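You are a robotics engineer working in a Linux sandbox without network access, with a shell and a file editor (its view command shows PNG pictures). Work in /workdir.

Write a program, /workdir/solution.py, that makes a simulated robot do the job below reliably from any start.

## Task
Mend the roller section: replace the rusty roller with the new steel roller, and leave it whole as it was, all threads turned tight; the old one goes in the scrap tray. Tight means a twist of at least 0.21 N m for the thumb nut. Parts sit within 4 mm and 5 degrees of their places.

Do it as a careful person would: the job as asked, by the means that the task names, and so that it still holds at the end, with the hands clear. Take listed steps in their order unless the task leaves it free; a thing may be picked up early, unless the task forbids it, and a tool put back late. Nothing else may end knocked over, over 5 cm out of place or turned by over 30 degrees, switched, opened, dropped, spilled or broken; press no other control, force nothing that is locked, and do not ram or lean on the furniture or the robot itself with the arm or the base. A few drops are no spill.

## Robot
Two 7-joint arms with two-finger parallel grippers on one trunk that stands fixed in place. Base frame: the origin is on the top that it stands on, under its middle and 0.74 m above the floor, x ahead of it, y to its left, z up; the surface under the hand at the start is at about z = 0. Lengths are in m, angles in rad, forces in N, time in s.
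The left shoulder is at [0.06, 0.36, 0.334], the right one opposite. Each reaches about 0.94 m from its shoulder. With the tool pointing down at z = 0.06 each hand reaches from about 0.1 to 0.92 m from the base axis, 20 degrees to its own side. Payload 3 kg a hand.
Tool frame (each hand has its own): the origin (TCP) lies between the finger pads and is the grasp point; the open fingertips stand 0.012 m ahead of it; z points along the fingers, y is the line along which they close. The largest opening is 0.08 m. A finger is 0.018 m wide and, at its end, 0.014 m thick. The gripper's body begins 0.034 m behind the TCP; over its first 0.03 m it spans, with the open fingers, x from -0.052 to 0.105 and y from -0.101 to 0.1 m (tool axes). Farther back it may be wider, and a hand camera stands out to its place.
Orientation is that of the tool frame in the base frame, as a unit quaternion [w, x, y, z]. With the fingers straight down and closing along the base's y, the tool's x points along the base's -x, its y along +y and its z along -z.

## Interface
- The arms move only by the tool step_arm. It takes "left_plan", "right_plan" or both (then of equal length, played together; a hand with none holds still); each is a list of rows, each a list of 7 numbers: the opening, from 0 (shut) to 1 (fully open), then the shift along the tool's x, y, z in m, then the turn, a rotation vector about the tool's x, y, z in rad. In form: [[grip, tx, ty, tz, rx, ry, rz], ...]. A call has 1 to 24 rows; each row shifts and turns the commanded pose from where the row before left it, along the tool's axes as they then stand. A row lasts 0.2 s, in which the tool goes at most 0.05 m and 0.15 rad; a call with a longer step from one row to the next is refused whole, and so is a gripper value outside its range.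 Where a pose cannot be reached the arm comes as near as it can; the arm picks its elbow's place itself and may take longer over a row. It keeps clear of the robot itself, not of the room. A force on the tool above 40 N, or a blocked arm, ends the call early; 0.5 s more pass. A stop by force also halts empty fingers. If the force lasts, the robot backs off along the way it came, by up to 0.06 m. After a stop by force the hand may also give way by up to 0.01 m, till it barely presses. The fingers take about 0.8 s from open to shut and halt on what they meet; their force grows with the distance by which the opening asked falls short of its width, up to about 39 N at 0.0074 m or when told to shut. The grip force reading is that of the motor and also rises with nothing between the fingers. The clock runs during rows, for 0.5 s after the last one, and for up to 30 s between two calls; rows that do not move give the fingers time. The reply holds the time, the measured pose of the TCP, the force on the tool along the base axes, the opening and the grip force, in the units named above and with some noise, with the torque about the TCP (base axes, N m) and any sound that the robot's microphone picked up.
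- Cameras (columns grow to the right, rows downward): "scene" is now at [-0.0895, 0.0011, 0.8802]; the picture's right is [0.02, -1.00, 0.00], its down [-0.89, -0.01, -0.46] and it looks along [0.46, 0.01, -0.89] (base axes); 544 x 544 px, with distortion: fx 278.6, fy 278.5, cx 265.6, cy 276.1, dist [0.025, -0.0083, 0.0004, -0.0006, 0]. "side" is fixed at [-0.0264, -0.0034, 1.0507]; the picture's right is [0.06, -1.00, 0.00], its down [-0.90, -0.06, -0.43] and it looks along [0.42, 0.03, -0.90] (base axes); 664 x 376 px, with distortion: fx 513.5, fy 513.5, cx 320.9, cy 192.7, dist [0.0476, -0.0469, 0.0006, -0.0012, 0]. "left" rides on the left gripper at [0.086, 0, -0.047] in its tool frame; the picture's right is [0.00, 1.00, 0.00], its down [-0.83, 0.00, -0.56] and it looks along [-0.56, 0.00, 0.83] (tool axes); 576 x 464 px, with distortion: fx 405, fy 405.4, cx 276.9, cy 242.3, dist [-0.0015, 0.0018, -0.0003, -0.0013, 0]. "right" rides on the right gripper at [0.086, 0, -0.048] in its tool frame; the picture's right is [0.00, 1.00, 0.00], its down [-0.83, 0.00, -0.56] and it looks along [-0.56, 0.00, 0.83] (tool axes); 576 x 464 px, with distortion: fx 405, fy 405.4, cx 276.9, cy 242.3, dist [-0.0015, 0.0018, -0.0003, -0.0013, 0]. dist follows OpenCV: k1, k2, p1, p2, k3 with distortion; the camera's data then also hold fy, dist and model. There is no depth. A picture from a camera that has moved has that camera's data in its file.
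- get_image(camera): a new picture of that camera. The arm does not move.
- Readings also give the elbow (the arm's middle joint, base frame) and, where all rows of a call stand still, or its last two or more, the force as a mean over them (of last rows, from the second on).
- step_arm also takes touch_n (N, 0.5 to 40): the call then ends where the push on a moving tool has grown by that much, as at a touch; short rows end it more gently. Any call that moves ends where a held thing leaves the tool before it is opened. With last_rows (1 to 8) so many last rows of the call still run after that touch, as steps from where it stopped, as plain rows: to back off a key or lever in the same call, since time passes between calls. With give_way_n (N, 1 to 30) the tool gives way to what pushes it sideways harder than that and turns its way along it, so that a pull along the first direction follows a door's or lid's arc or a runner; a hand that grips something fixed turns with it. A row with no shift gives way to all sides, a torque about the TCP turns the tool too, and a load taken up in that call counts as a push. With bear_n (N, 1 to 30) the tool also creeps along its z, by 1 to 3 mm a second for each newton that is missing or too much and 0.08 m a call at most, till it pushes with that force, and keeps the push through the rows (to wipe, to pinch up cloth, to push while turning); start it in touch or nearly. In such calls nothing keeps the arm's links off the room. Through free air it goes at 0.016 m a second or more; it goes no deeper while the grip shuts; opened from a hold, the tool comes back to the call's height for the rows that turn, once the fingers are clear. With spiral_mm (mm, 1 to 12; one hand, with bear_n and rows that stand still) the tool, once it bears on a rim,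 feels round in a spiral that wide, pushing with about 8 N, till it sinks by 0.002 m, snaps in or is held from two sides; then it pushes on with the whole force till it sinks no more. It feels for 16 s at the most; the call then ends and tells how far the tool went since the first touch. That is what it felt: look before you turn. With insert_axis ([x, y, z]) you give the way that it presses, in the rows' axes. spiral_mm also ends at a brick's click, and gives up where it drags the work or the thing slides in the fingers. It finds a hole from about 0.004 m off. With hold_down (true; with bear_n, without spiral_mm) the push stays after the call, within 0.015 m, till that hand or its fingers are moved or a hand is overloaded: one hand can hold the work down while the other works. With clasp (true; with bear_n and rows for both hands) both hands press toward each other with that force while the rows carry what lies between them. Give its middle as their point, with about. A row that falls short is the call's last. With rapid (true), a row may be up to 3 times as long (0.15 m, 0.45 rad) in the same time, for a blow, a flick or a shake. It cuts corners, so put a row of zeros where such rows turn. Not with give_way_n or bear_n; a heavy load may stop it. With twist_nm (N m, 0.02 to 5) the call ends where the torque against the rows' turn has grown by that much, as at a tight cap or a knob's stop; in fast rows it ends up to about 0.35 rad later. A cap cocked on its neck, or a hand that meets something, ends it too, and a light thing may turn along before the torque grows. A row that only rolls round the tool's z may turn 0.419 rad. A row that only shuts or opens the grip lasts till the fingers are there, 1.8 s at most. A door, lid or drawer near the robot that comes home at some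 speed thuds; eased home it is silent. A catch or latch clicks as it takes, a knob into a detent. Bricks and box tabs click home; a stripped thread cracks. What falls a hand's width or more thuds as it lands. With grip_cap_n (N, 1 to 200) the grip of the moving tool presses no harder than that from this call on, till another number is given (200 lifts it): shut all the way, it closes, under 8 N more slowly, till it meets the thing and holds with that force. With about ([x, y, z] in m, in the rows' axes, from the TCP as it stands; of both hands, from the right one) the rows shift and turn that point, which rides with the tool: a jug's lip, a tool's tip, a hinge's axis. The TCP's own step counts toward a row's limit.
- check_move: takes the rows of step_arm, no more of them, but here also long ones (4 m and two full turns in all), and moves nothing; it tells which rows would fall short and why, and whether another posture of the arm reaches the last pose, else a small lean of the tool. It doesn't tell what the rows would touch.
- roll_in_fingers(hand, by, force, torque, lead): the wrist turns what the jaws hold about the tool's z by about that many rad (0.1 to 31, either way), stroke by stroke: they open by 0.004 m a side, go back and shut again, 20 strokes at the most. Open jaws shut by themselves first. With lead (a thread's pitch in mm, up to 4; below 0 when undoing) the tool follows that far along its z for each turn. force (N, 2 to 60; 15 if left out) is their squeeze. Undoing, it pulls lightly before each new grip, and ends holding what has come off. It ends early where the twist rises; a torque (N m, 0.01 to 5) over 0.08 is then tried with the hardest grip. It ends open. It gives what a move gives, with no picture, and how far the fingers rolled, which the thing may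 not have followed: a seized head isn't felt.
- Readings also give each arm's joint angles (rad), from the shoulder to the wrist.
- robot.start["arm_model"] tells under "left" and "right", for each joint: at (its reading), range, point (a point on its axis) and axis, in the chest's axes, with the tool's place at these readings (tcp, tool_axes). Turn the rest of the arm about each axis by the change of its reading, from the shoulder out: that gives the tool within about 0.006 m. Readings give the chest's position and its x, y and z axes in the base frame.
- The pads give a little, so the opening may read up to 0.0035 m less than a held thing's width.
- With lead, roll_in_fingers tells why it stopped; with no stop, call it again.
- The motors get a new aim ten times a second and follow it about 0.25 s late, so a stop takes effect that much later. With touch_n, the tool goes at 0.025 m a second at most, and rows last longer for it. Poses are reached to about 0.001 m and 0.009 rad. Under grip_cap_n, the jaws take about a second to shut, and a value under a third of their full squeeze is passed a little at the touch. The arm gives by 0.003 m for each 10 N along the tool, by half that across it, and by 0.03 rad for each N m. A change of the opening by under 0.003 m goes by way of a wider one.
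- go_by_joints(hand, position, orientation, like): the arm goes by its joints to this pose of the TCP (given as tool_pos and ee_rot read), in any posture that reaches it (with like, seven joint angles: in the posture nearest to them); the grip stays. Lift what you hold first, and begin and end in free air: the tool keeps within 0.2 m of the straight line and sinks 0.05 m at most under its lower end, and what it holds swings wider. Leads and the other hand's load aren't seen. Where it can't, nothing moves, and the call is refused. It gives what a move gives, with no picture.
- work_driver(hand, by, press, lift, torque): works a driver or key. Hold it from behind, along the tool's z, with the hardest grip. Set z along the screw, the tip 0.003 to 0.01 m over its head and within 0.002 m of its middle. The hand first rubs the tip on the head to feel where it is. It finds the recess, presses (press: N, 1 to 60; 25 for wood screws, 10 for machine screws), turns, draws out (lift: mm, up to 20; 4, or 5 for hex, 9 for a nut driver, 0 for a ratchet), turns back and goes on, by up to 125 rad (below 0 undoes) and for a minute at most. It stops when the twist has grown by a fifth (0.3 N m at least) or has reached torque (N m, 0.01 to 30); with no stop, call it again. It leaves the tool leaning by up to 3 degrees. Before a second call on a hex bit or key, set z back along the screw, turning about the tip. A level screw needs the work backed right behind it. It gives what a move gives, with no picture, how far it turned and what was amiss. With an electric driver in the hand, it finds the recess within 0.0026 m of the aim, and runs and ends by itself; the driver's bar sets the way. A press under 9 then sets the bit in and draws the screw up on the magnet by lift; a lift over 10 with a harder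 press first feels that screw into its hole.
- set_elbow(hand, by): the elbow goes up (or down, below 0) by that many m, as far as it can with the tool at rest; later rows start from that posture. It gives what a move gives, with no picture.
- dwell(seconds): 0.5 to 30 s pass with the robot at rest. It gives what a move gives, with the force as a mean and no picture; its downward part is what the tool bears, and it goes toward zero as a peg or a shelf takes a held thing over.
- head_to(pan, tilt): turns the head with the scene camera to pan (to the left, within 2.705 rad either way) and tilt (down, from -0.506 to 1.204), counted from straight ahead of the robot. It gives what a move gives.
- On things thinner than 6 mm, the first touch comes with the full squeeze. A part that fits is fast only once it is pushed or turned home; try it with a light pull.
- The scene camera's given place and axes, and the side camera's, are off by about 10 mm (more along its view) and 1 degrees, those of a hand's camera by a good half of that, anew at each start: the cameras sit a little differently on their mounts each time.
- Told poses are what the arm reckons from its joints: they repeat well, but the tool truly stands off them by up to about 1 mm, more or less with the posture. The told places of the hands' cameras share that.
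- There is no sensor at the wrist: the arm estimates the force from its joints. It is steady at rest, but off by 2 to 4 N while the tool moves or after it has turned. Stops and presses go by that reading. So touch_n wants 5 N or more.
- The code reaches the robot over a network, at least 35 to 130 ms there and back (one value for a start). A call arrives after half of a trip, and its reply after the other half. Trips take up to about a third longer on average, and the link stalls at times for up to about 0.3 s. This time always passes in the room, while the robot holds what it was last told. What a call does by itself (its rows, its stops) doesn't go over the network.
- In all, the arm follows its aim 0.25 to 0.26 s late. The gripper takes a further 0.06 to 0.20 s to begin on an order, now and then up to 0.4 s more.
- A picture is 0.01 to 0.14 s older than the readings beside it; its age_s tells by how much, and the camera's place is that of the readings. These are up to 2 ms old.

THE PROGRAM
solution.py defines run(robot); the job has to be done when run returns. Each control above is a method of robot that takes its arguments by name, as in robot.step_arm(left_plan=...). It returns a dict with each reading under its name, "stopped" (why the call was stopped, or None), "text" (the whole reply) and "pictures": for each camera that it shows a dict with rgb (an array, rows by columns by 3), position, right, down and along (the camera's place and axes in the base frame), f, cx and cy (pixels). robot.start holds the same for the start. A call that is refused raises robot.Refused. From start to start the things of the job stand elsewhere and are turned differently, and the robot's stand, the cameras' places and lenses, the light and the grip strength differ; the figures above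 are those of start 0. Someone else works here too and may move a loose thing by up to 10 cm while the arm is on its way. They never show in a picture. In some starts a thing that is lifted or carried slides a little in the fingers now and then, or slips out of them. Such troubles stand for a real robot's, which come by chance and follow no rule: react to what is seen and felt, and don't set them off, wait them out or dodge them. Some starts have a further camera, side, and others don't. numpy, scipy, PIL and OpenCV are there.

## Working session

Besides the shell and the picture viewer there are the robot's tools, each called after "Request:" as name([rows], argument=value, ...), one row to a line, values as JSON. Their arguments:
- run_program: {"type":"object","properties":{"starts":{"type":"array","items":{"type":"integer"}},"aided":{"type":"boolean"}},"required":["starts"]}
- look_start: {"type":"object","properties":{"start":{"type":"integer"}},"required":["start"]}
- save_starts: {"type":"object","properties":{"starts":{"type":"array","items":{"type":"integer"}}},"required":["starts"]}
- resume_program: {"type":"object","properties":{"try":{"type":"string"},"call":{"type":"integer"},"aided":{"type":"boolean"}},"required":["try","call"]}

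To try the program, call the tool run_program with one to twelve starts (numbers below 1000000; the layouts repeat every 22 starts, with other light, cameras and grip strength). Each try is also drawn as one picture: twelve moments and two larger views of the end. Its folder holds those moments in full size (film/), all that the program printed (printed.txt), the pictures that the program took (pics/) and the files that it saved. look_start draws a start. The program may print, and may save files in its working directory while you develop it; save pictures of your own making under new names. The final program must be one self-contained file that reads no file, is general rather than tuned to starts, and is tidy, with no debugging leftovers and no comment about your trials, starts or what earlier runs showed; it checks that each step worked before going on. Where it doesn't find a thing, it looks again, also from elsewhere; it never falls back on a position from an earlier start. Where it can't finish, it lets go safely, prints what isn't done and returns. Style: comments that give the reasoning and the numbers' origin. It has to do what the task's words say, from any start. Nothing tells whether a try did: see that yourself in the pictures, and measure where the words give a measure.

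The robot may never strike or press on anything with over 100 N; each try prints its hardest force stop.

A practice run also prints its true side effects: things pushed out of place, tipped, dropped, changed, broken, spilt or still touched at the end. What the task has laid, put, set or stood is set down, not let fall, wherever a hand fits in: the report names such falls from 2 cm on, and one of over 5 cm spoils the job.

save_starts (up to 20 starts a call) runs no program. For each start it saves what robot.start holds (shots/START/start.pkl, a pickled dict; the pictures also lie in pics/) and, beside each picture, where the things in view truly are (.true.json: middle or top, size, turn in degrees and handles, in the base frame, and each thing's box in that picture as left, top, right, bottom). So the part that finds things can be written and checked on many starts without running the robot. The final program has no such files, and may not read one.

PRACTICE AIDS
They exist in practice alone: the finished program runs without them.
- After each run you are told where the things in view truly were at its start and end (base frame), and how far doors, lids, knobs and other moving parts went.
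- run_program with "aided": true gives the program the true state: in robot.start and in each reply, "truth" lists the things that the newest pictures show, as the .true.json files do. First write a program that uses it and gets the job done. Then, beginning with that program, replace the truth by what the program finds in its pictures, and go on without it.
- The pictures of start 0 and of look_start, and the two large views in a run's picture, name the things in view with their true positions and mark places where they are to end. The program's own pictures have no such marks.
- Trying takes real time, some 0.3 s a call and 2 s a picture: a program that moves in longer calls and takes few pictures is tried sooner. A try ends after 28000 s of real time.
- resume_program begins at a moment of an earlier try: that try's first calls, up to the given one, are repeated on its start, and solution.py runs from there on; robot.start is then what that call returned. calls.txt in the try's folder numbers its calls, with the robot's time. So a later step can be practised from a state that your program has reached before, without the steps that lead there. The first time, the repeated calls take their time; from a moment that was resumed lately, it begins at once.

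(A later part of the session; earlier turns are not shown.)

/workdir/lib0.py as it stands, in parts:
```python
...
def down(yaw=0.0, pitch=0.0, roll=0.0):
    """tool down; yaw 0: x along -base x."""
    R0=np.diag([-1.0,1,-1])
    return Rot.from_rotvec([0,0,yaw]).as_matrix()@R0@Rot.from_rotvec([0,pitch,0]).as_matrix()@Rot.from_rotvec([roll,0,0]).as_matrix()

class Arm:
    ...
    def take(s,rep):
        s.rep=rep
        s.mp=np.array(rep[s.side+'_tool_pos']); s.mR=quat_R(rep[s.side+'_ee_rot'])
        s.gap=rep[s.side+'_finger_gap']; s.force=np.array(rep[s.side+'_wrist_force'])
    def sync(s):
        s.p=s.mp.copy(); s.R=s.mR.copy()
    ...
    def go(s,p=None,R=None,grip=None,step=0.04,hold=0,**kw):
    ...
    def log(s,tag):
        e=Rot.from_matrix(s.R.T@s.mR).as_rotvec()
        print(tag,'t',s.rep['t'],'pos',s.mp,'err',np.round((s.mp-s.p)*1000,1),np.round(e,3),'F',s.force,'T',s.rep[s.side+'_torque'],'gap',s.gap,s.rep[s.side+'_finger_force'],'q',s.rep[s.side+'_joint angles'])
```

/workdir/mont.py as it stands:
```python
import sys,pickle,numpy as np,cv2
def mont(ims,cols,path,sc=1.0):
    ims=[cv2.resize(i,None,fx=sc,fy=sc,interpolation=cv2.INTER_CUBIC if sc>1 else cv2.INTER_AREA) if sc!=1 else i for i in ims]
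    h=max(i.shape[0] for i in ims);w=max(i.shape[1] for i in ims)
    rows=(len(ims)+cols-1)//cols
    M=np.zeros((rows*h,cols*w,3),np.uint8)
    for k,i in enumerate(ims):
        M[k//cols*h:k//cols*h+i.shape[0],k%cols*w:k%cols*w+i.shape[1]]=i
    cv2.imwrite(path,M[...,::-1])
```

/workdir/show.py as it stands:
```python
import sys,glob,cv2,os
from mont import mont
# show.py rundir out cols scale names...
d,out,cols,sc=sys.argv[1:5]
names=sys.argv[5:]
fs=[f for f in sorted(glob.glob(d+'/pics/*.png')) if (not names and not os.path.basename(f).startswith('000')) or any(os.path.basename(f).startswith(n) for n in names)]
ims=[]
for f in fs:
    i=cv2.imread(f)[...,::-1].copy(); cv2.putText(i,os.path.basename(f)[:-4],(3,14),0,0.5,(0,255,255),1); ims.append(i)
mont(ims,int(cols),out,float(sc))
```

View /workdir/v/a.png

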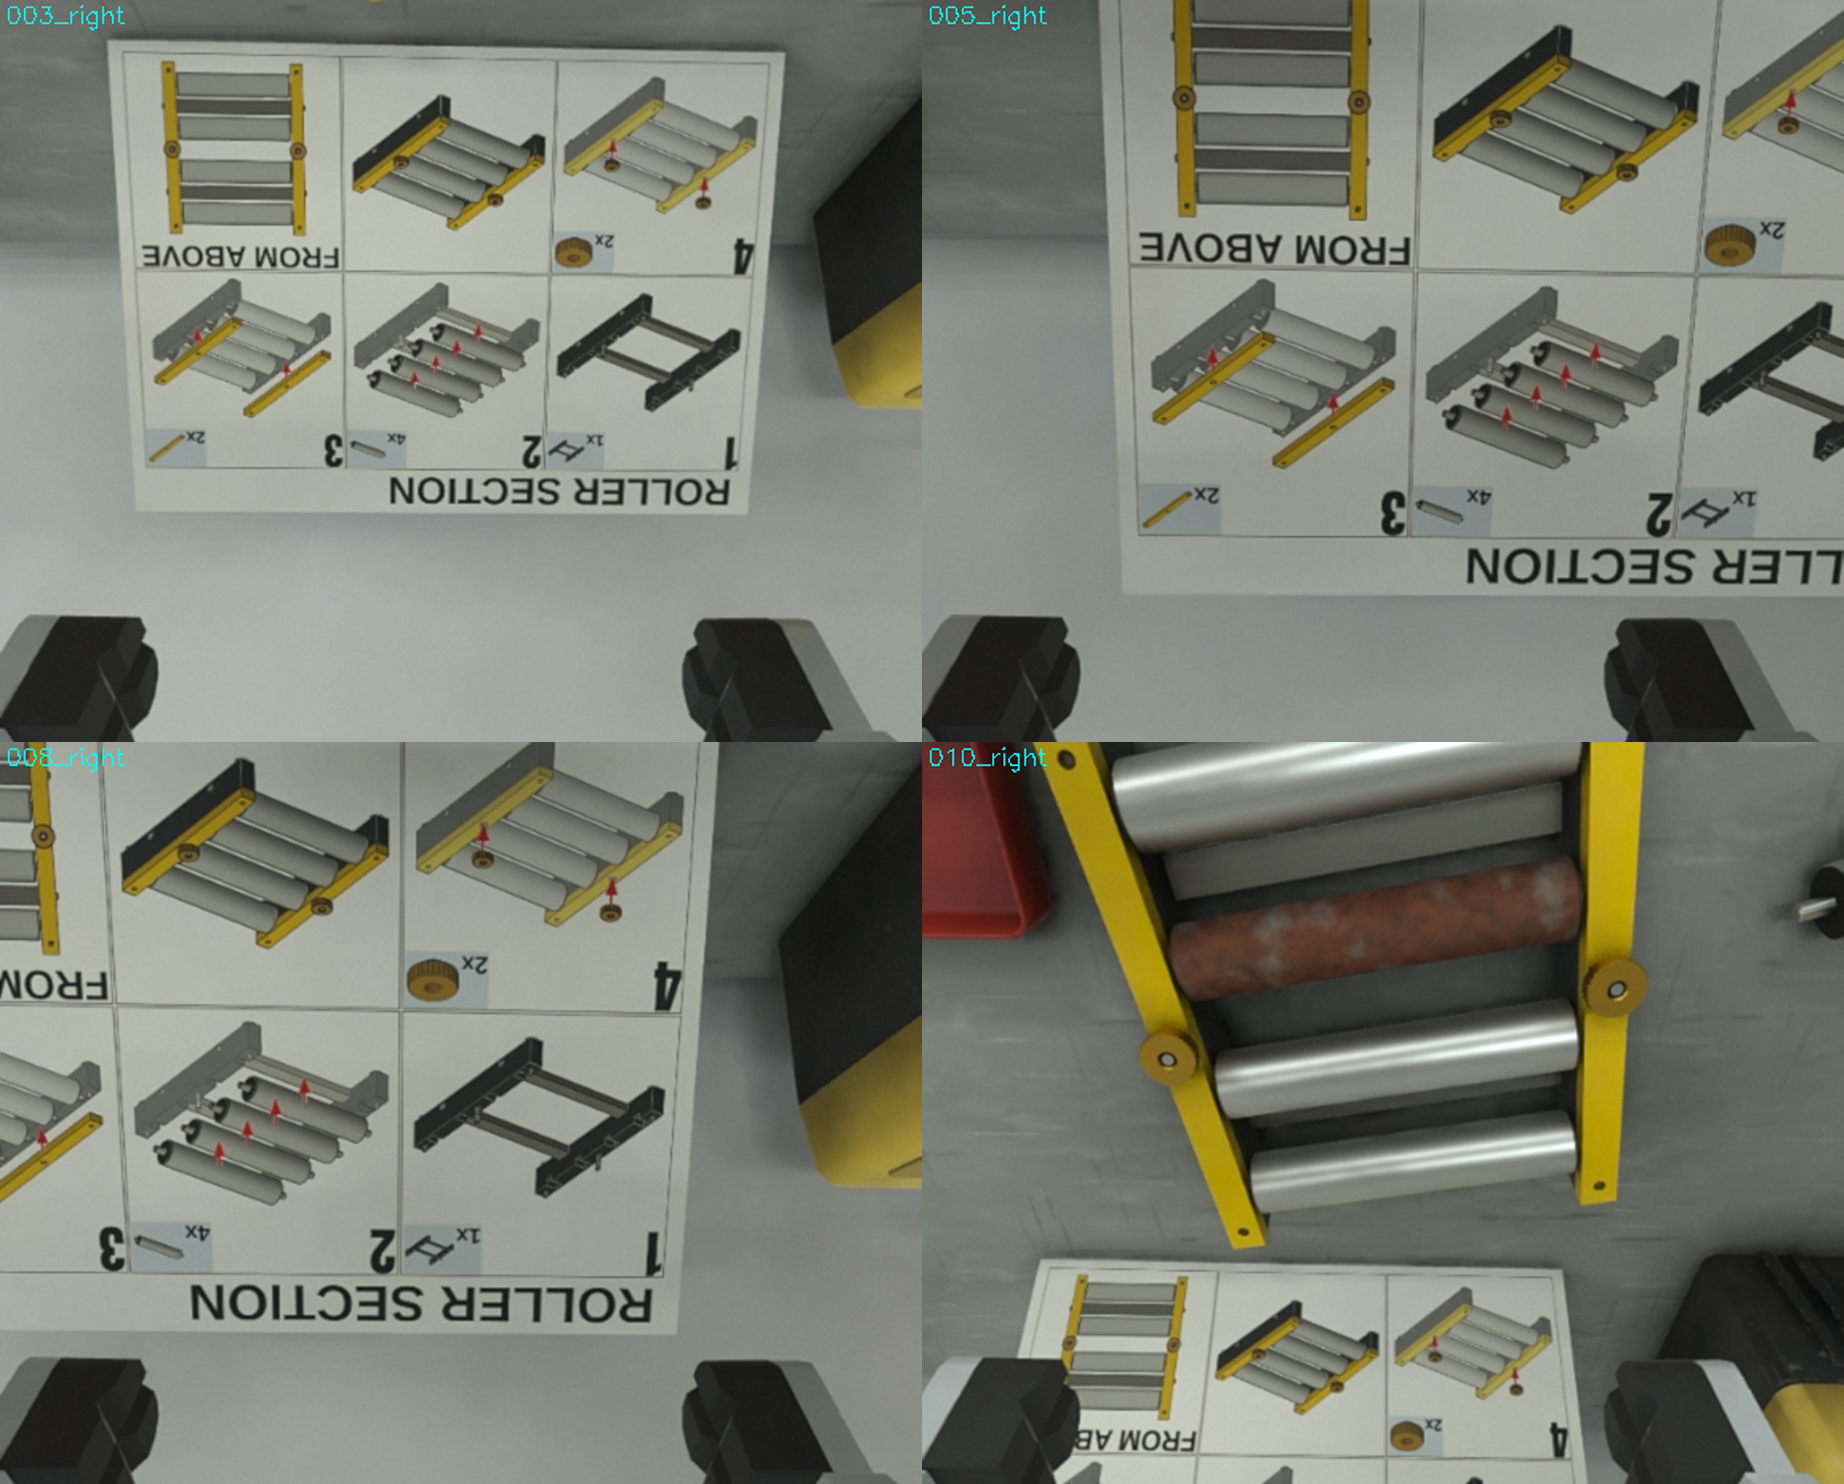

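View /workdir/v/b.png

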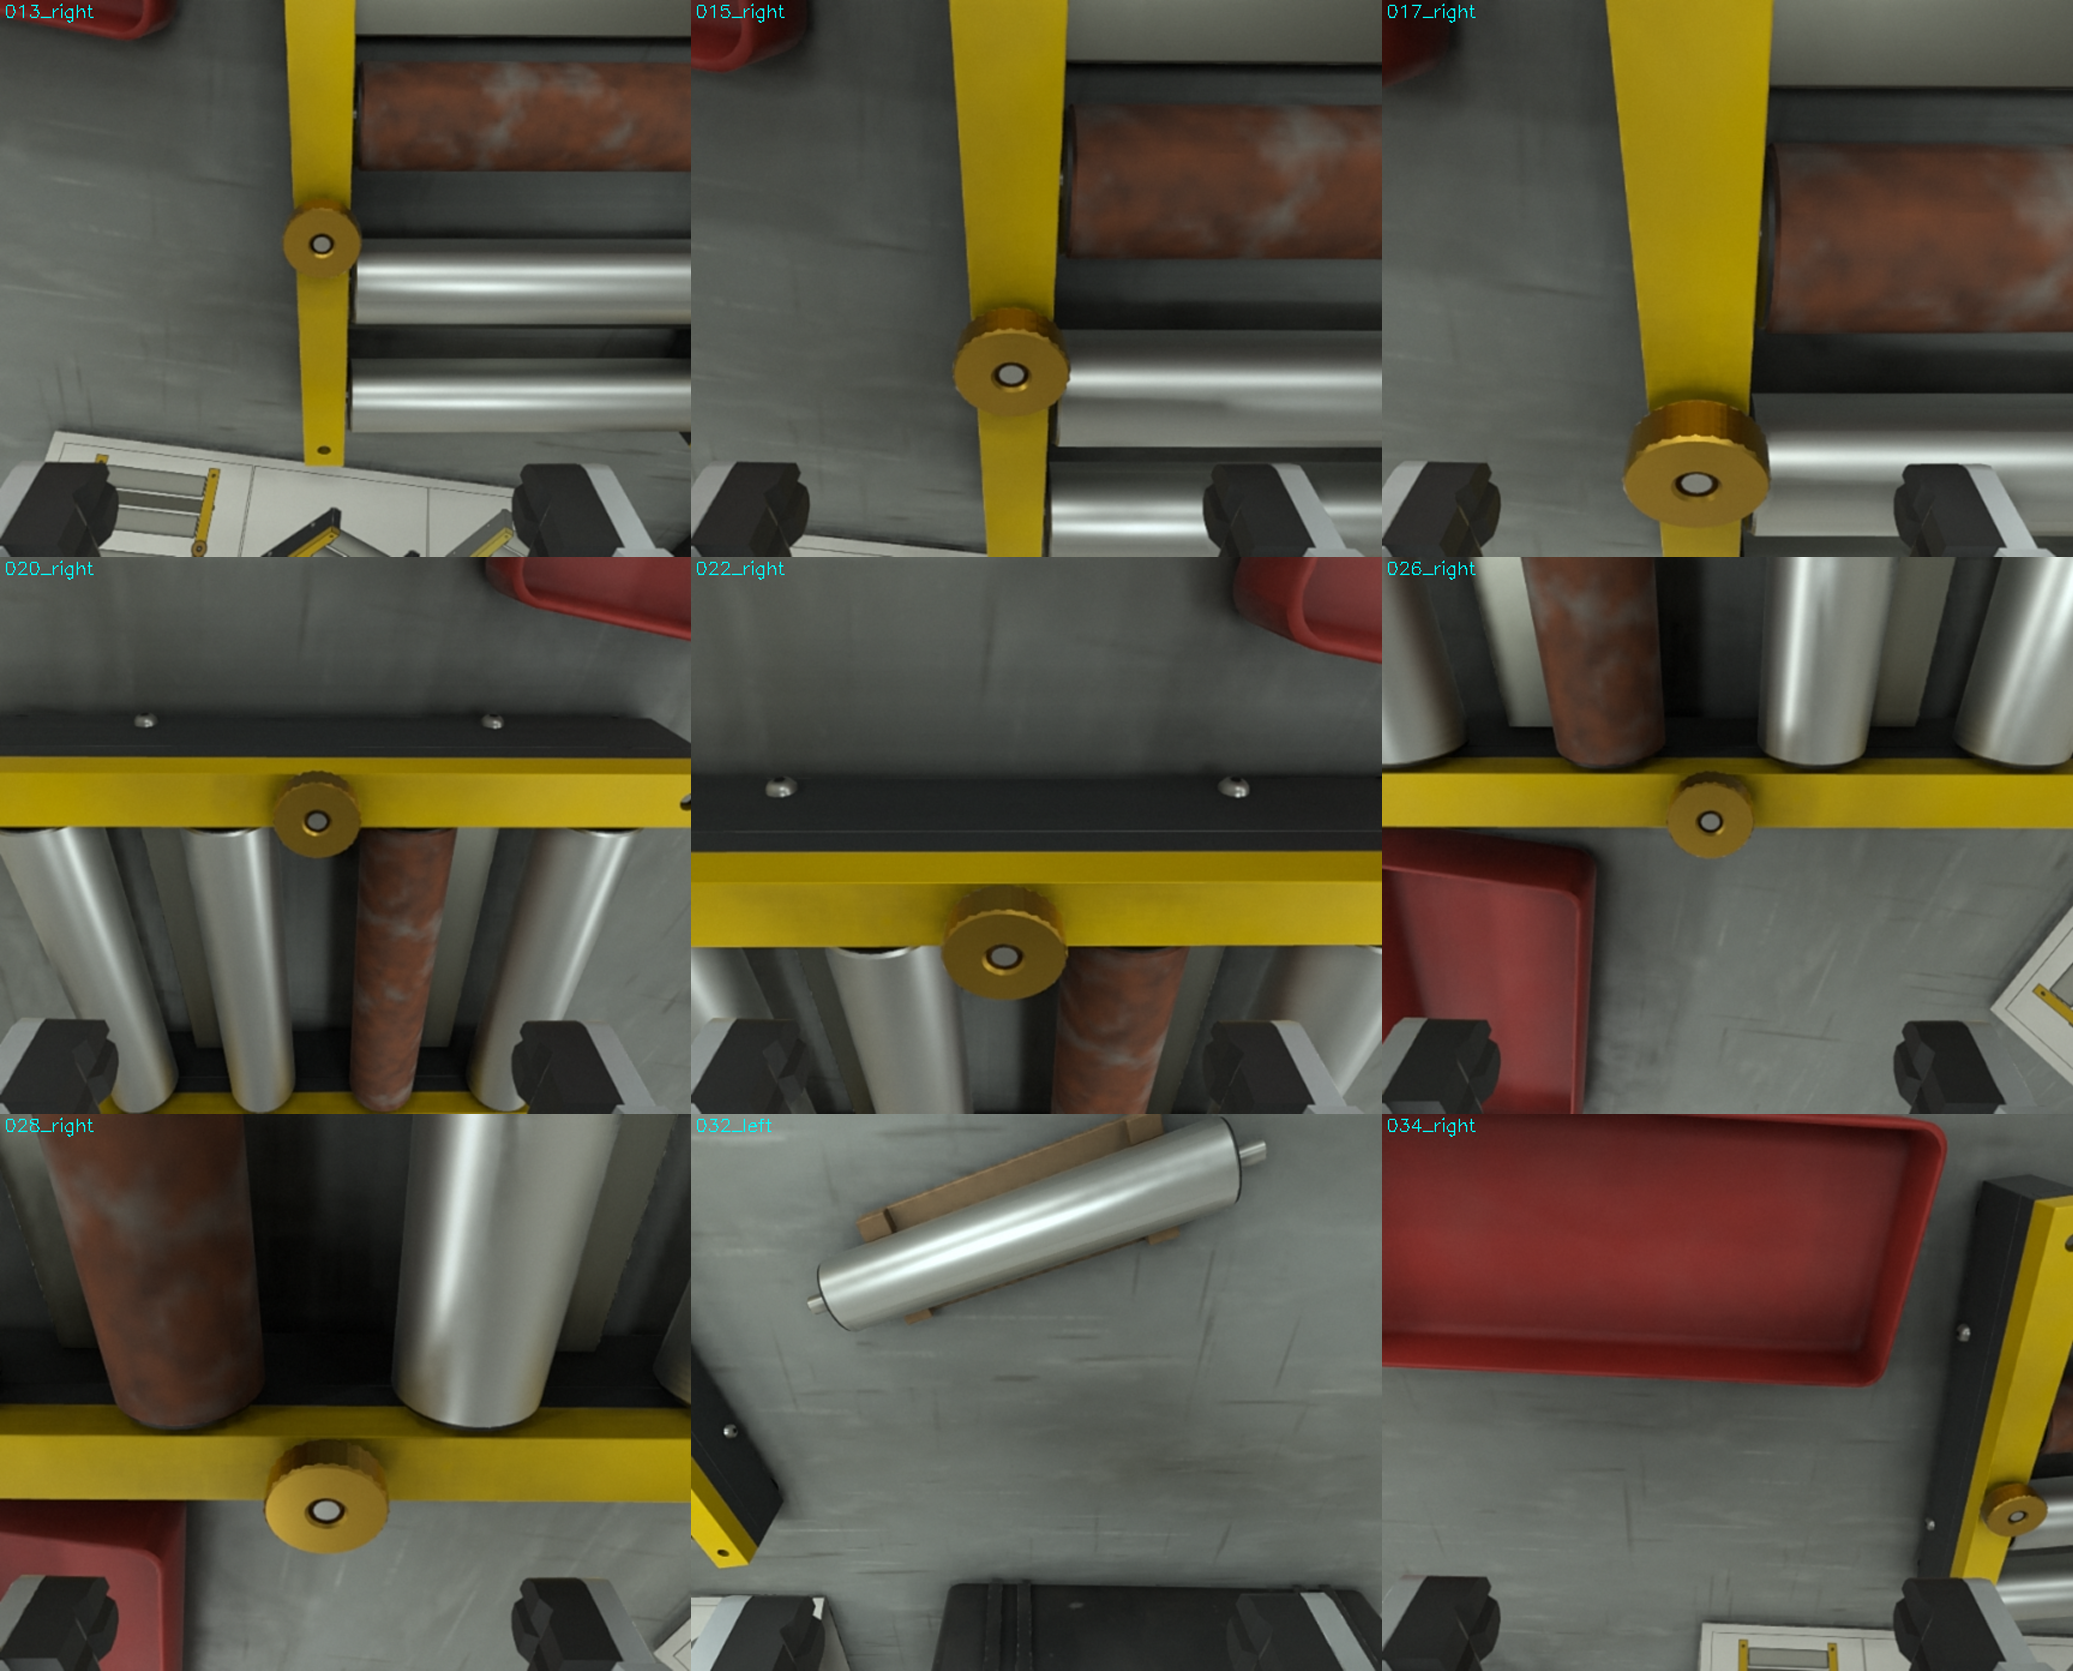

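```bash
cd /workdir; cat > kin.py <<'E'
import numpy as np, pickle
from scipy.spatial.transform import Rotation as Rot
def rv(a,t):
    K=np.array([[0,-a[2],a[1]],[a[2],0,-a[0]],[-a[1],a[0],0]])
    return np.eye(3)+np.sin(t)*K+(1-np.cos(t))*K@K
class Kin:
    def __init__(s,start,side):
        m=start['arm_model'][side]
        c=np.array(start['chest position'])
        s.at=np.array(m['at']); s.rng=np.array(m['range'])
        s.pt=np.array(m['point'])+c; s.ax=np.array(m['axis']); s.ax/=np.linalg.norm(s.ax,axis=1)[:,None]
        s.tcp=np.array(m['tcp'])+c; s.R0=np.array(m['tool_axes']).T
    def fk(s,q):
        R=np.eye(3);t=np.zeros(3);P=[];A=[]
        for i in range(7):
            P.append(R@s.pt[i]+t);A.append(R@s.ax[i])
            Q=rv(s.ax[i],q[i]-s.at[i])
            t=t+R@(s.pt[i]-Q@s.pt[i]);R=R@Q
        return R@s.tcp+t,R@s.R0,np.array(P),np.array(A)
    def ik(s,p,R,q0,margin=0.05,n=100,pull=None):
        q=np.array(q0,float)
        lo,hi=s.rng[:,0]+margin,s.rng[:,1]-margin
        for k in range(n):
            t,Q,P,A=s.fk(q)
            e=np.r_[p-t,0.3*Rot.from_matrix(R@Q.T).as_rotvec()]
            if np.linalg.norm(e)<2e-4: return q,0
            J=np.vstack([np.cross(A,t-P).T,0.3*A.T])
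            free=np.ones(7)
            for _ in range(3):
                Jf=J*free
                d=Jf.T@np.linalg.solve(Jf@Jf.T+1e-4*np.eye(6),e)
                bad=((q<=lo)&(d<0))|((q>=hi)&(d>0))
                if not bad.any():break
                free[bad]=0
            d*=min(1,0.4/np.abs(d).max())
            q=np.clip(q+d,lo,hi)
        return q,np.linalg.norm(e)
E
python3 - <<'E'
from kin import *
from lib0 import down
s=pickle.load(open('shots/0/start.pkl','rb'))
K=Kin(s,'right')
print(K.fk([-0.932, -0.476, 1.777, 2.634, 0.911, 0.607, 1.452])[:2])
print(K.fk([-0.571, -1.719, 1.211, 3.033, 1.225, 1.756, -0.51])[:3])
np.set_printoptions(precision=2,suppress=True,linewidth=150)
# planar postures only
for z in (0.02,0.045,0.08,0.13,0.2,0.3):
  for pitch in (0,0.3,0.6,-0.3):
    ok=[];qq=[]
    for r in np.arange(0.1,0.95,0.01):
        q,e=K.ik(np.array([0.06+r,-0.36,z]),down(0,pitch),[0,0.3,0,2.4,0,0.5,0],margin=0.03,n=40)
        if e==0: ok.append(r);qq.append(q)
    print(z,pitch,round(ok[0],2),round(ok[-1],2),qq[0],qq[-1])
E
```

```text
(array([ 0.37287049, -0.09830854,  0.11303639]), array([[-0.17363193,  0.98481127, -0.0018487 ],
       [ 0.9848144 ,  0.17363768,  0.00152391],
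       [ 0.00181916, -0.00155081, -1.00000135]]))
(array([ 0.28066155, -0.26256725,  0.20718336]), array([[-0.99913802, -0.04163222, -0.00100616],
       [-0.04162588,  0.99913178, -0.00290266],
       [ 0.00112352, -0.00285306, -0.99999951]]), array([[ 0.0598    , -0.36      ,  0.3339    ],
       [ 0.0598    , -0.36      ,  0.3339    ],
       [-0.20314458, -0.19105833,  0.28721051],
       [-0.16494811, -0.12373416,  0.31597554],
       [ 0.20234064, -0.22221602,  0.41405106],
       [ 0.20234064, -0.22221602,  0.41405106],
       [ 0.28072339, -0.26230855,  0.30718351]]))
0.02 0 0.12 0.79 [ 0.53  0.27 -0.2   3.01  2.74  0.14 -2.41] [-0.    1.29  0.    0.79 -0.    1.06  0.  ]
0.02 0.3 0.1 0.73 [-0.36  0.44  0.71  3.01  2.   -0.2  -1.64] [-0.    1.29  0.    0.74 -0.    1.41  0.  ]
0.02 0.6 0.11 0.66 [ 1.94  1.1  -1.1   3.01  1.45  1.39 -0.87] [-0.    1.27  0.    0.78 -0.    1.68  0.  ]
0.02 -0.3 0.35 0.85 [-0.    0.44  0.    2.92  0.   -0.52 -0.  ] [-0.    1.48  0.    0.52 -0.    0.84  0.  ]
0.045 0 0.13 0.8 [ 0.27  0.14 -0.    3.01  2.74  0.   -2.47] [-0.    1.34  0.    0.64 -0.    1.17  0.  ]
0.045 0.3 0.19 0.73 [ 2.    1.1  -1.31  3.01  1.5   1.25 -0.88] [-0.    1.23  0.    0.79 -0.    1.42  0.  ]
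0.045 0.6 0.12 0.67 [ 2.17  1.54 -1.16  3.01  1.51  1.88 -0.9 ] [-0.    1.33  0.    0.61 -0.    1.8   0.  ]
0.045 -0.3 0.33 0.85 [-0.35  0.34  0.41  3.01  0.29 -0.5  -0.26] [-0.    1.36  0.    0.7  -0.    0.79  0.  ]
0.08 0 0.17 0.8 [-1.8  -0.18  1.48  2.99 -2.32 -0.24  2.  ] [-0.    1.24  0.    0.72 -0.    1.18  0.  ]
0.08 0.3 0.21 0.74 [ 1.11 -0.82 -1.58  3.01 -1.17  1.03  0.76] [-0.    1.28  0.    0.6  -0.    1.56  0.  ]
0.08 0.6 0.18 0.67 [ 0.   -0.08  0.    2.99  0.    0.83 -0.  ] [-0.    1.24  0.    0.68 -0.    1.81  0.  ]
0.08 -0.3 0.21 0.85 [-0.71 -0.13  0.97  3.    2.77  0.08 -2.5 ] [-0.    1.25  0.    0.8  -0.    0.79  0.  ]
0.13 0 0.27 0.8 [-0.99 -1.14  1.44  3.01  1.38  1.16 -0.85] [-0.    1.16  0.    0.75 -0.    1.23  0.  ]
0.13 0.3 0.2 0.74 [-1.01 -1.68  1.55  3.01  1.33  1.87 -0.92] [-0.    1.21  0.    0.61 -0.    1.62  0.  ]
0.13 0.6 0.14 0.67 [-1.01 -1.4   1.54  3.01  1.05  1.79 -0.89] [-0.    1.17  0.    0.7  -0.    1.88  0.  ]
0.13 -0.3 0.21 0.86 [ 0.24 -0.31  0.01  3.01  2.7  -0.17 -2.47] [-0.    1.25  0.    0.67 -0.    0.92  0.  ]
0.2 0 0.26 0.8 [-0.94 -1.41  1.18  3.01  1.16  1.46 -0.82] [-0.    1.11  0.    0.66 -0.    1.37  0.  ]
0.2 0.3 0.19 0.73 [-0.96 -1.51  1.17  3.01  0.94  1.76 -0.85] [-0.    1.04  0.    0.74 -0.    1.66  0.  ]
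0.2 0.6 0.12 0.66 [-0.99 -1.69  1.3   3.01  0.81  2.08 -1.03] [-0.    1.01  0.    0.8  -0.    1.93  0.  ]
0.2 -0.3 0.33 0.86 [-0.73 -0.82  1.03  3.01  1.2   0.66 -0.77] [-0.    1.16  0.    0.66 -0.    1.02  0.  ]
0.3 0 0.19 0.78 [-0.84 -1.65  0.67  3.01  0.68  1.76 -0.75] [-0.    0.93  0.    0.73 -0.    1.49  0.  ]
0.3 0.3 0.11 0.71 [-0.78 -1.67  0.6   3.01  0.4   2.   -0.77] [-0.    0.9   0.    0.73 -0.    1.81  0.  ]
0.3 0.6 0.1 0.65 [ 0.   -1.11  0.    2.97  0.    1.89  0.  ] [-0.    1.01  0.    0.54 -0.    2.19  0.  ]
0.3 -0.3 0.28 0.85 [-0.83 -1.52  0.82  3.01  1.02  1.39 -0.75] [-0.    1.06  0.    0.58 -0.    1.2   0.  ]
```

```bash
cd /workdir; cat > ex2.py <<'E'
def run(robot):
    T=robot.start['truth']
    L=Arm(robot,'left'); A=Arm(robot,'right')
    fr=[t for t in T if t['name']=='roller section frame'][0]
    c=np.array(fr['centre']); yaw=np.radians(fr['yaw']+90)
    nuts=sorted([np.array(t['centre']) for t in T if t['name']=='thumb nut'],key=lambda p:p[1])
    L.go([0.45,0.40,0.35],down(0))
    def shot(tag):
        A.log(tag)
        r=robot.get_image(camera=A.side)
        print('   ',[(t['name'],t['centre'],t['yaw'],t['tilt']) for t in r['truth'] if t['name'] in('thumb nut','yellow keeper bar','roller section frame')])
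    def txt(rep):
        print('\n'.join(l for l in rep['text'].split('\n') if not l.startswith(('left_','right_','chest','head'))))
        print({k:v for k,v in rep.items() if k not in('text','truth','pictures') and not k.startswith(('left_','right_','chest','head'))})
    n=nuts[0]
    A.go(n+[0,0,0.1],down(yaw),grip=0.55)
    A.go([n[0],n[1],0.080],hold=2); shot('at nut')
    A.go(grip=0,hold=4); shot('shut')
    for k in range(6):
        rep=robot.roll_in_fingers(hand='right',by=-6.283,force=30,lead=-1.25); A.take(rep); txt(rep); shot('roll')
        if A.gap<0.031: break
    A.sync()
    A.go(A.p+[0,0,0.03],grip=0,step=0.01); shot('lifted')
E
cat lib0.py ex2.py > solution.py
```

```text
(no output)
```

Request:
run_program(starts=[0], aided=true)

```text
start 0: the program ran to its end; ended at 204 s after 20 calls; force stops 0; side effects: none; picture: runs/004_start0/film.png
truly, at the start (base frame, m): roller section frame middle [0.354, 0.014, 0.039], turned -80.0 degrees; steel roller middle [0.244, -0.006, 0.045], turned -80.0 degrees; steel roller middle [0.273, 0.345, 0.028], turned -71.0 degrees; steel roller middle [0.391, 0.021, 0.045], turned -80.0 degrees; steel roller middle [0.465, 0.034, 0.045], turned -80.0 degrees; yellow keeper bar middle [0.334, 0.127, 0.057], turned -80.0 degrees; yellow keeper bar middle [0.374, -0.098, 0.057], turned -80.0 degrees; thumb nut middle [0.334, 0.127, 0.072], turned -80.0 degrees; thumb nut middle [0.374, -0.098, 0.072], turned -80.0 degrees; rusty roller middle [0.317, 0.008, 0.045], turned -80.0 degrees; scrap tray top [0.265, -0.315, 0.004], turned -90.0 degrees; tool box lid middle [0.689, 0.47, 0.167], turned to -0.0 degrees (shut 0.0, open 105.0); leaflet middle [0.695, -0.045, 0.133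], turned -91.0 degrees; tool box middle [0.69, 0.47, 0.062], turned -92.0 degrees; scrap tray middle [0.265, -0.315, 0.02], turned -90.0 degrees; safety goggles middle [0.68, -0.52, 0.037], turned -65.0 degrees
truly, at the end (base frame, m): roller section frame middle [0.354, 0.014, 0.039], turned -80.0 degrees; steel roller middle [0.243, -0.006, 0.045], turned -80.0 degrees; steel roller middle [0.273, 0.345, 0.028], turned -71.0 degrees; steel roller middle [0.391, 0.021, 0.045], turned -80.0 degrees; steel roller middle [0.465, 0.034, 0.045], turned -80.0 degrees; yellow keeper bar middle [0.334, 0.126, 0.057], turned -80.0 degrees; yellow keeper bar middle [0.374, -0.098, 0.057], turned -80.0 degrees; thumb nut middle [0.334, 0.126, 0.072], turned -80.0 degrees; thumb nut middle [0.374, -0.098, 0.079], turned -93.0 degrees; rusty roller middle [0.317, 0.008, 0.045], turned -80.0 degrees; scrap tray top [0.265, -0.315, 0.004], turned -90.0 degrees; scrap tray middle [0.265, -0.315, 0.02], turned -90.0 degrees; tool box lid middle [0.689, 0.47, 0.167], turned to -0.0 degrees (shut 0.0, open 105.0); leaflet middle [0.695, -0.045, 0.133], turned -91.0 degrees; roller cradle middle [0.273, 0.345, 0.01], turned -71.0 degrees; tool box middle [0.69, 0.47, 0.062], turned -92.0 degrees
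truly, parts that move: tool box lid turns from 0 (shut) to 105 (open) degrees: -0 at the start, -0 to -0 on the way, -0 at the end
0.334, 0.127, 0.057], -80.0, 0), ('yellow keeper bar', [0.374, -0.098, 0.057], -80.0, 0), ('thumb nut', [0.334, 0.127, 0.072], -80.0, 0), ('thumb nut', [0.374, -0.098, 0.075], -80.0, 0)]
t: 134.7
fingers rolled: -6.283
strokes: 3
{'stopped': None, 't': 134.7, 'fingers rolled': -6.283, 'strokes': 3}
roll t 134.7 pos [ 0.3748 -0.0969  0.0862] err [0.8 1.1 6.2] [ 0.01  -0.043  3.117] F [ 2.7 -3.5  0.6] T [0.23, -0.05, 0.24] gap 0.0454 0.1 q [-0.255, 0.25, 0.852, 2.648, -0.565, 0.401, -2.229]
    [('roller section frame', [0.354, 0.014, 0.039], -80.0, 0), ('yellow keeper bar', [0.334, 0.127, 0.057], -80.0, 0), ('yellow keeper bar', [0.374, -0.098, 0.057], -80.0, 0), ('thumb nut', [0.334, 0.127, 0.072], -80.0, 0), ('thumb nut', [0.374, -0.098, 0.077], -81.0, 0)]
t: 168.9
fingers rolled: -6.283
strokes: 3
{'stopped': None, 't': 168.9, 'fingers rolled': -6.283, 'strokes': 3}
roll t 168.9 pos [ 0.3749 -0.0969  0.0881] err [0.9 1.1 8.1] [ 0.017 -0.048  3.105] F [ 0.6 -2.7 -0.4] T [0.22, -0.21, 0.14] gap 0.0454 0.0 q [-0.236, 0.236, 0.84, 2.649, -0.525, 0.407, -2.267]
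    [('roller section frame', [0.354, 0.014, 0.039], -80.0, 0), ('yellow keeper bar', [0.334, 0.127, 0.057], -80.0, 0), ('yellow keeper bar', [0.374, -0.098, 0.057], -80.0, 0), ('thumb nut', [0.334, 0.127, 0.072], -80.0, 0), ('thumb nut', [0.374, -0.098, 0.078], -83.0, 0)]
t: 202.8
fingers rolled: -6.283
strokes: 3
{'stopped': None, 't': 202.8, 'fingers rolled': -6.283, 'strokes': 3}
roll t 202.8 pos [ 0.375  -0.0969  0.0903] err [ 1.   1.1 10.3] [ 0.008 -0.055  3.097] F [ 2.1 -4.5  0.4] T [0.39, -0.11, 0.06] gap 0.0457 0.0 q [-0.211, 0.218, 0.824, 2.655, -0.497, 0.403, -2.292]
    [('roller section frame', [0.354, 0.014, 0.039], -80.0, 0), ('yellow keeper bar', [0.334, 0.127, 0.057], -80.0, 0), ('yellow keeper bar', [0.374, -0.098, 0.057], -80.0, 0), ('thumb nut', [0.334, 0.127, 0.072], -80.0, 0), ('thumb nut', [0.374, -0.098, 0.079], -90.0, 0)]
STOPPED stopped in row 3 (right hand): the held thing left the tool; the commanded pose is now the measured one
lifted t 204.1 pos [ 0.3751 -0.0966  0.1161] err [0. 0. 0.] [0. 0. 0.] F [ 0.5 -3.9  1.3] T [0.36, -0.38, 0.14] gap 0.0 28.8 q [-0.316, 0.103, 0.976, 2.674, -0.265, 0.445, -2.459]
    [('roller section frame', [0.354, 0.014, 0.039], -80.0, 0), ('yellow keeper bar', [0.334, 0.126, 0.057], -80.0, 0), ('yellow keeper bar', [0.374, -0.098, 0.057], -80.0, 0), ('thumb nut', [0.334, 0.126, 0.072], -80.0, 0), ('thumb nut', [0.374, -0.098, 0.079], -93.0, 0)]
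```

```bash
cd /workdir; cut -c1-330 runs/004_start0/printed.txt | head -30; python3 show.py runs/004_start0 v/a.png 3 0.9
```

```text
at nut t 5.7 pos [ 0.3731 -0.0974  0.0801] err [-0.9  0.6  0.1] [-0.002  0.002  0.002] F [ 0.  -1.1  0.5] T [0.08, 0.01, 0.11] gap 0.0439 0.0 q [0.272, 0.18, 0.377, 2.688, -0.215, 0.293, 0.677]
    [('roller section frame', [0.354, 0.014, 0.039], -80.0, 0), ('yellow keeper bar', [0.334, 0.127, 0.057], -80.0, 0), ('yellow keeper bar', [0.374, -0.098, 0.057], -80.0, 0), ('thumb nut', [0.334, 0.127, 0.072], -80.0, 0), ('thumb nut', [0.374, -0.098, 0.072], -80.0, 0)]
shut t 7.5 pos [ 0.3731 -0.0972  0.0802] err [-0.9  0.8  0.2] [-0.002  0.002  0.002] F [-0.2 -0.4 -0.2] T [0.1, 0.0, 0.1] gap 0.0292 39.1 q [0.276, 0.18, 0.375, 2.686, -0.218, 0.295, 0.681]
    [('roller section frame', [0.354, 0.014, 0.039], -80.0, 0), ('yellow keeper bar', [0.334, 0.127, 0.057], -80.0, 0), ('yellow keeper bar', [0.374, -0.098, 0.057], -80.0, 0), ('thumb nut', [0.334, 0.127, 0.072], -80.0, 0), ('thumb nut', [0.374, -0.098, 0.072], -80.0, 0)]
t: 31.8
fingers rolled: -6.283
strokes: 3
{'stopped': None, 't': 31.8, 'fingers rolled': -6.283, 'strokes': 3}
roll t 31.8 pos [ 0.3747 -0.0971  0.0815] err [0.7 0.9 1.5] [ 0.007 -0.009  3.14 ] F [ 1.6 -4.1  0.6] T [0.33, -0.21, 0.12] gap 0.0454 0.1 q [-0.318, 0.291, 0.887, 2.648, -0.649, 0.386, -2.155]
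    [('roller section frame', [0.354, 0.014, 0.039], -80.0, 0), ('yellow keeper bar', [0.334, 0.127, 0.057], -80.0, 0), ('yellow keeper bar', [0.374, -0.098, 0.057], -80.0, 0), ('thumb nut', [0.334, 0.127, 0.072], -80.0, 0), ('thumb nut', [0.374, -0.098, 0.073], -80.0, 0)]
t: 66.3
fingers rolled: -6.283
strokes: 3
{'stopped': None, 't': 66.3, 'fingers rolled': -6.283, 'strokes': 3}
roll t 66.3 pos [ 0.3748 -0.0971  0.0833] err [0.8 0.9 3.3] [ 0.014 -0.018  3.132] F [ 0.9 -2.8  1.1] T [0.18, -0.28, 0.17] gap 0.0454 0.1 q [-0.3, 0.279, 0.88, 2.648, -0.611, 0.393, -2.19]
    [('roller section frame', [0.354, 0.014, 0.039], -80.0, 0), ('yellow keeper bar', [0.334, 0.127, 0.057], -80.0, 0), ('yellow keeper bar', [0.374, -0.098, 0.057], -80.0, 0), ('thumb nut', [0.334, 0.127, 0.072], -80.0, 0), ('thumb nut', [0.374, -0.098, 0.074], -80.0, 0)]
t: 100.5
fingers rolled: -6.283
strokes: 3
{'stopped': None, 't': 100.5, 'fingers rolled': -6.283, 'strokes': 3}
roll t 100.5 pos [ 0.375  -0.0968  0.0848] err [1.  1.2 4.8] [ 0.016 -0.036  3.124] F [ 1.3 -2.6  1.9] T [0.23, -0.16, 0.2] gap 0.0454 0.0 q [-0.278, 0.265, 0.867, 2.644, -0.588, 0.403, -2.21]
    [('roller section frame', [0.354, 0.014, 0.039], -80.0, 0), ('yellow keeper bar', [0.334, 0.127, 0.057], -80.0, 0), ('yellow keeper bar', [0.374, -0.098, 0.057], -80.0, 0), ('thumb nut', [0.334, 0.127, 0.072], -80.0, 0), ('thumb nut', [0.374, -0.098, 0.075], -80.0, 0)]
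t: 134.7
fingers rolled: -6.283
strokes: 3
{'stopped': None, 't': 134.7, 'fingers rolled': -6.283, 'strokes': 3}
roll t 134.7 pos [ 0.3748 -0.0969  0.0862] err [0.8 1.1 6.2] [ 0.01  -0.043  3.117] F [ 2.7 -3.5  0.6] T [0.23, -0.05, 0.24] gap 0.0454 0.1 q [-0.255, 0.25, 0.852, 2.648, -0.565, 0.401, -2.229]
    [('roller section frame', [0.354, 0.014, 0.039], -80.0, 0), ('yellow keeper bar', [0.334, 0.127, 0.057], -80.0, 0), ('yellow keeper bar', [0.374, -0.098, 0.057], -80.0, 0), ('thumb nut', [0.334, 0.127, 0.072], -80.0, 0), ('thumb nut', [0.374, -0.098, 0.077], -81.0, 0)]
t: 168.9
fingers rolled: -6.283
```

View /workdir/v/a.png

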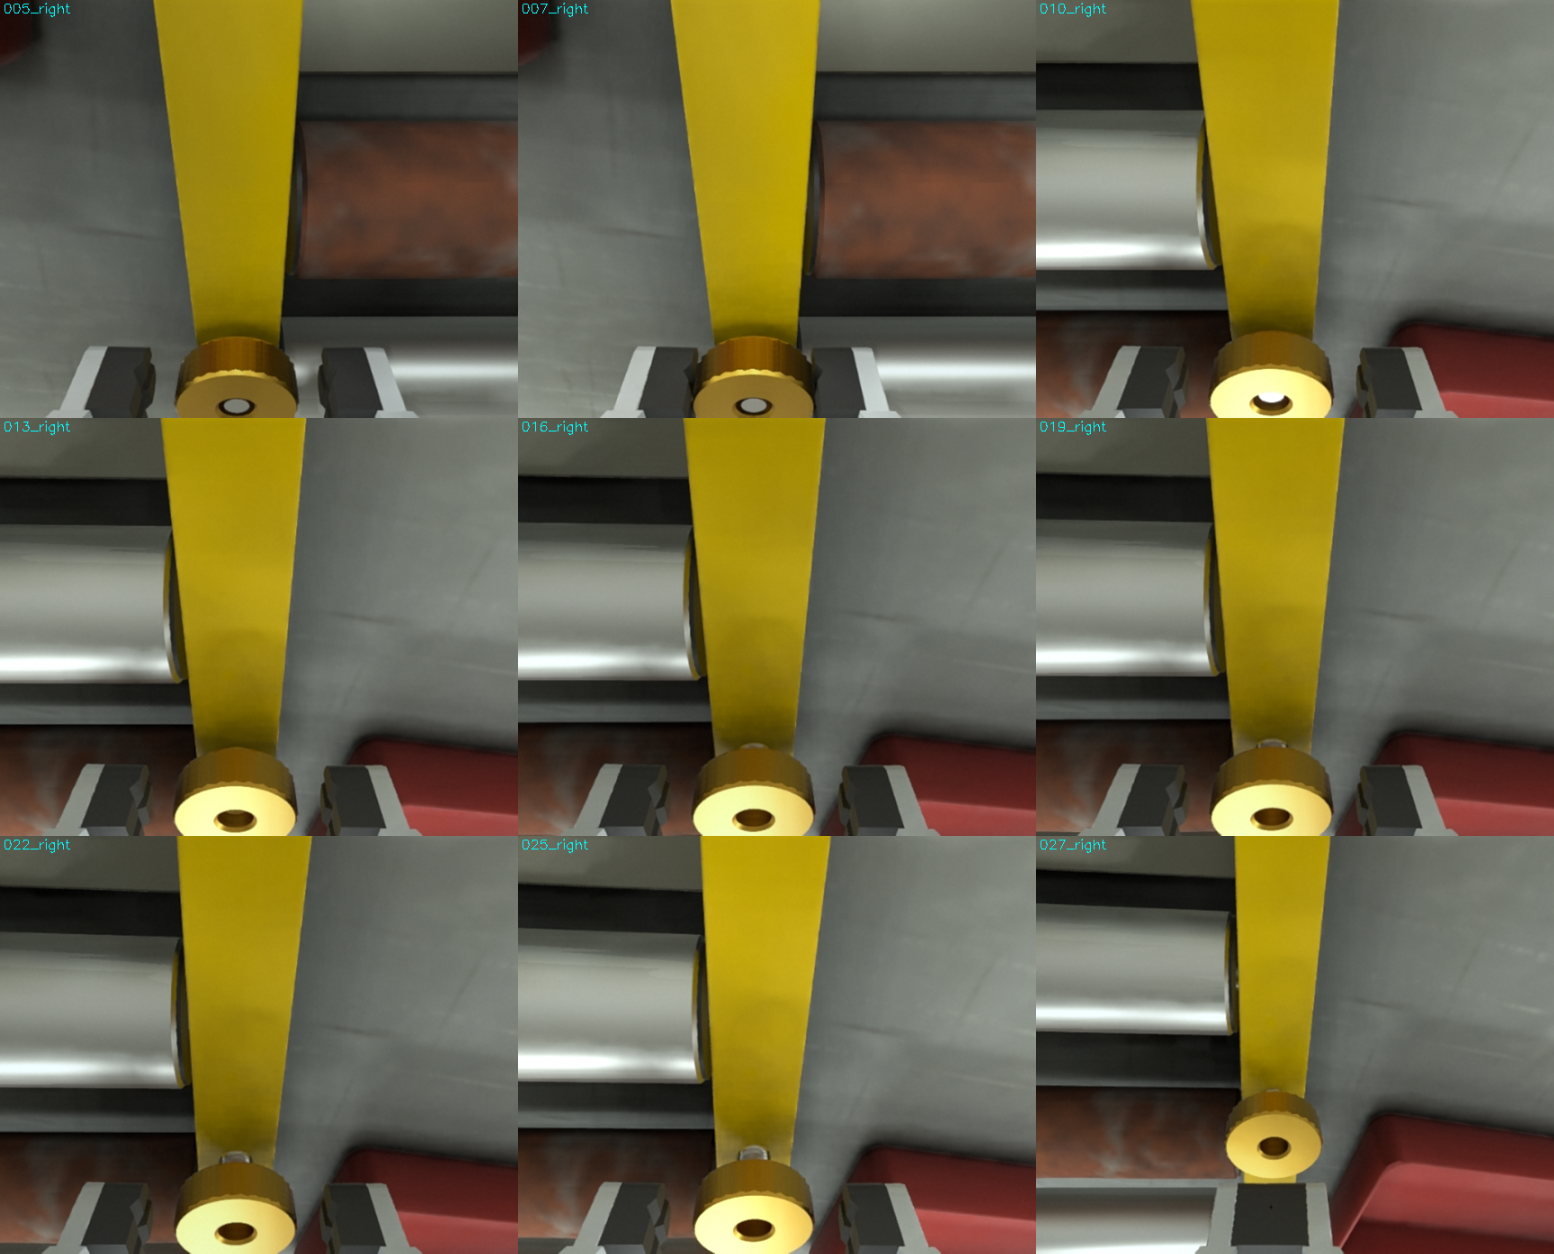

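```bash
cd /workdir; cat > ex3.py <<'E'
def run(robot):
    T=robot.start['truth']
    L=Arm(robot,'left'); A=Arm(robot,'right')
    fr=[t for t in T if t['name']=='roller section frame'][0]
    c=np.array(fr['centre']); yaw=np.radians(fr['yaw']+90)
    nuts=sorted([np.array(t['centre']) for t in T if t['name']=='thumb nut'],key=lambda p:p[1])
    L.go([0.45,0.40,0.35],down(0))
    def shot(tag):
        A.log(tag)
        r=robot.get_image(camera=A.side)
        print('   ',[(t['name'],t['centre'],t['yaw'],t['tilt']) for t in r['truth'] if t['name'] in('thumb nut','roller section frame')])
    def spin(by,dz,grip,pre=0,post=0,rate=0.4,**kw):
        k=int(np.ceil(abs(by)/rate))
        rows=[[grip,0,0,0,0,0,0]]*pre+[[grip,0,0,-dz/k,0,0,by/k]]*k+[[grip,0,0,0,0,0,0]]*post
        rep=robot.step_arm(**{A.side+'_plan':rows},**kw); A.take(rep); A.grip=grip
        A.p=A.p+[0,0,dz]; A.R=A.R@Rot.from_rotvec([0,0,by]).as_matrix()
        if rep['stopped']: print(rep['stopped']); A.sync()
    n=nuts[0]
    A.go(n+[0,0,0.1],down(yaw),grip=0.55)
    print(A.rep['text'])
    A.go([n[0],n[1],0.079],hold=2); A.log('at nut')
    spin(1.2,0,0.55); A.log('wound')
    for k in range(16):
        A.go(grip=0.3,hold=2); A.log('shut')
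        spin(-2.4,2.4/6.283*0.00125,0.3,post=2); A.log(' half')
        spin(-2.4,2.4/6.283*0.00125,0.3,post=2); A.log(' turned')
        if k>=7:
            z=A.mp[2]
            A.go(A.p+[0,0,0.003],hold=3); shot('  pull')
            if A.mp[2]-z>0.002 and A.force[2]>-3: print('free?',k); break
            A.go(A.p-[0,0,0.003])
        A.go(grip=0.5)
        spin(4.8,0,0.5)
    A.go(A.p+[0,0,0.02],step=0.005); shot('lifted')
    A.go(A.p+[0,0,0.02],step=0.005); shot('lifted')
E
cat lib0.py ex3.py > solution.py
```

```text
(no output)
```

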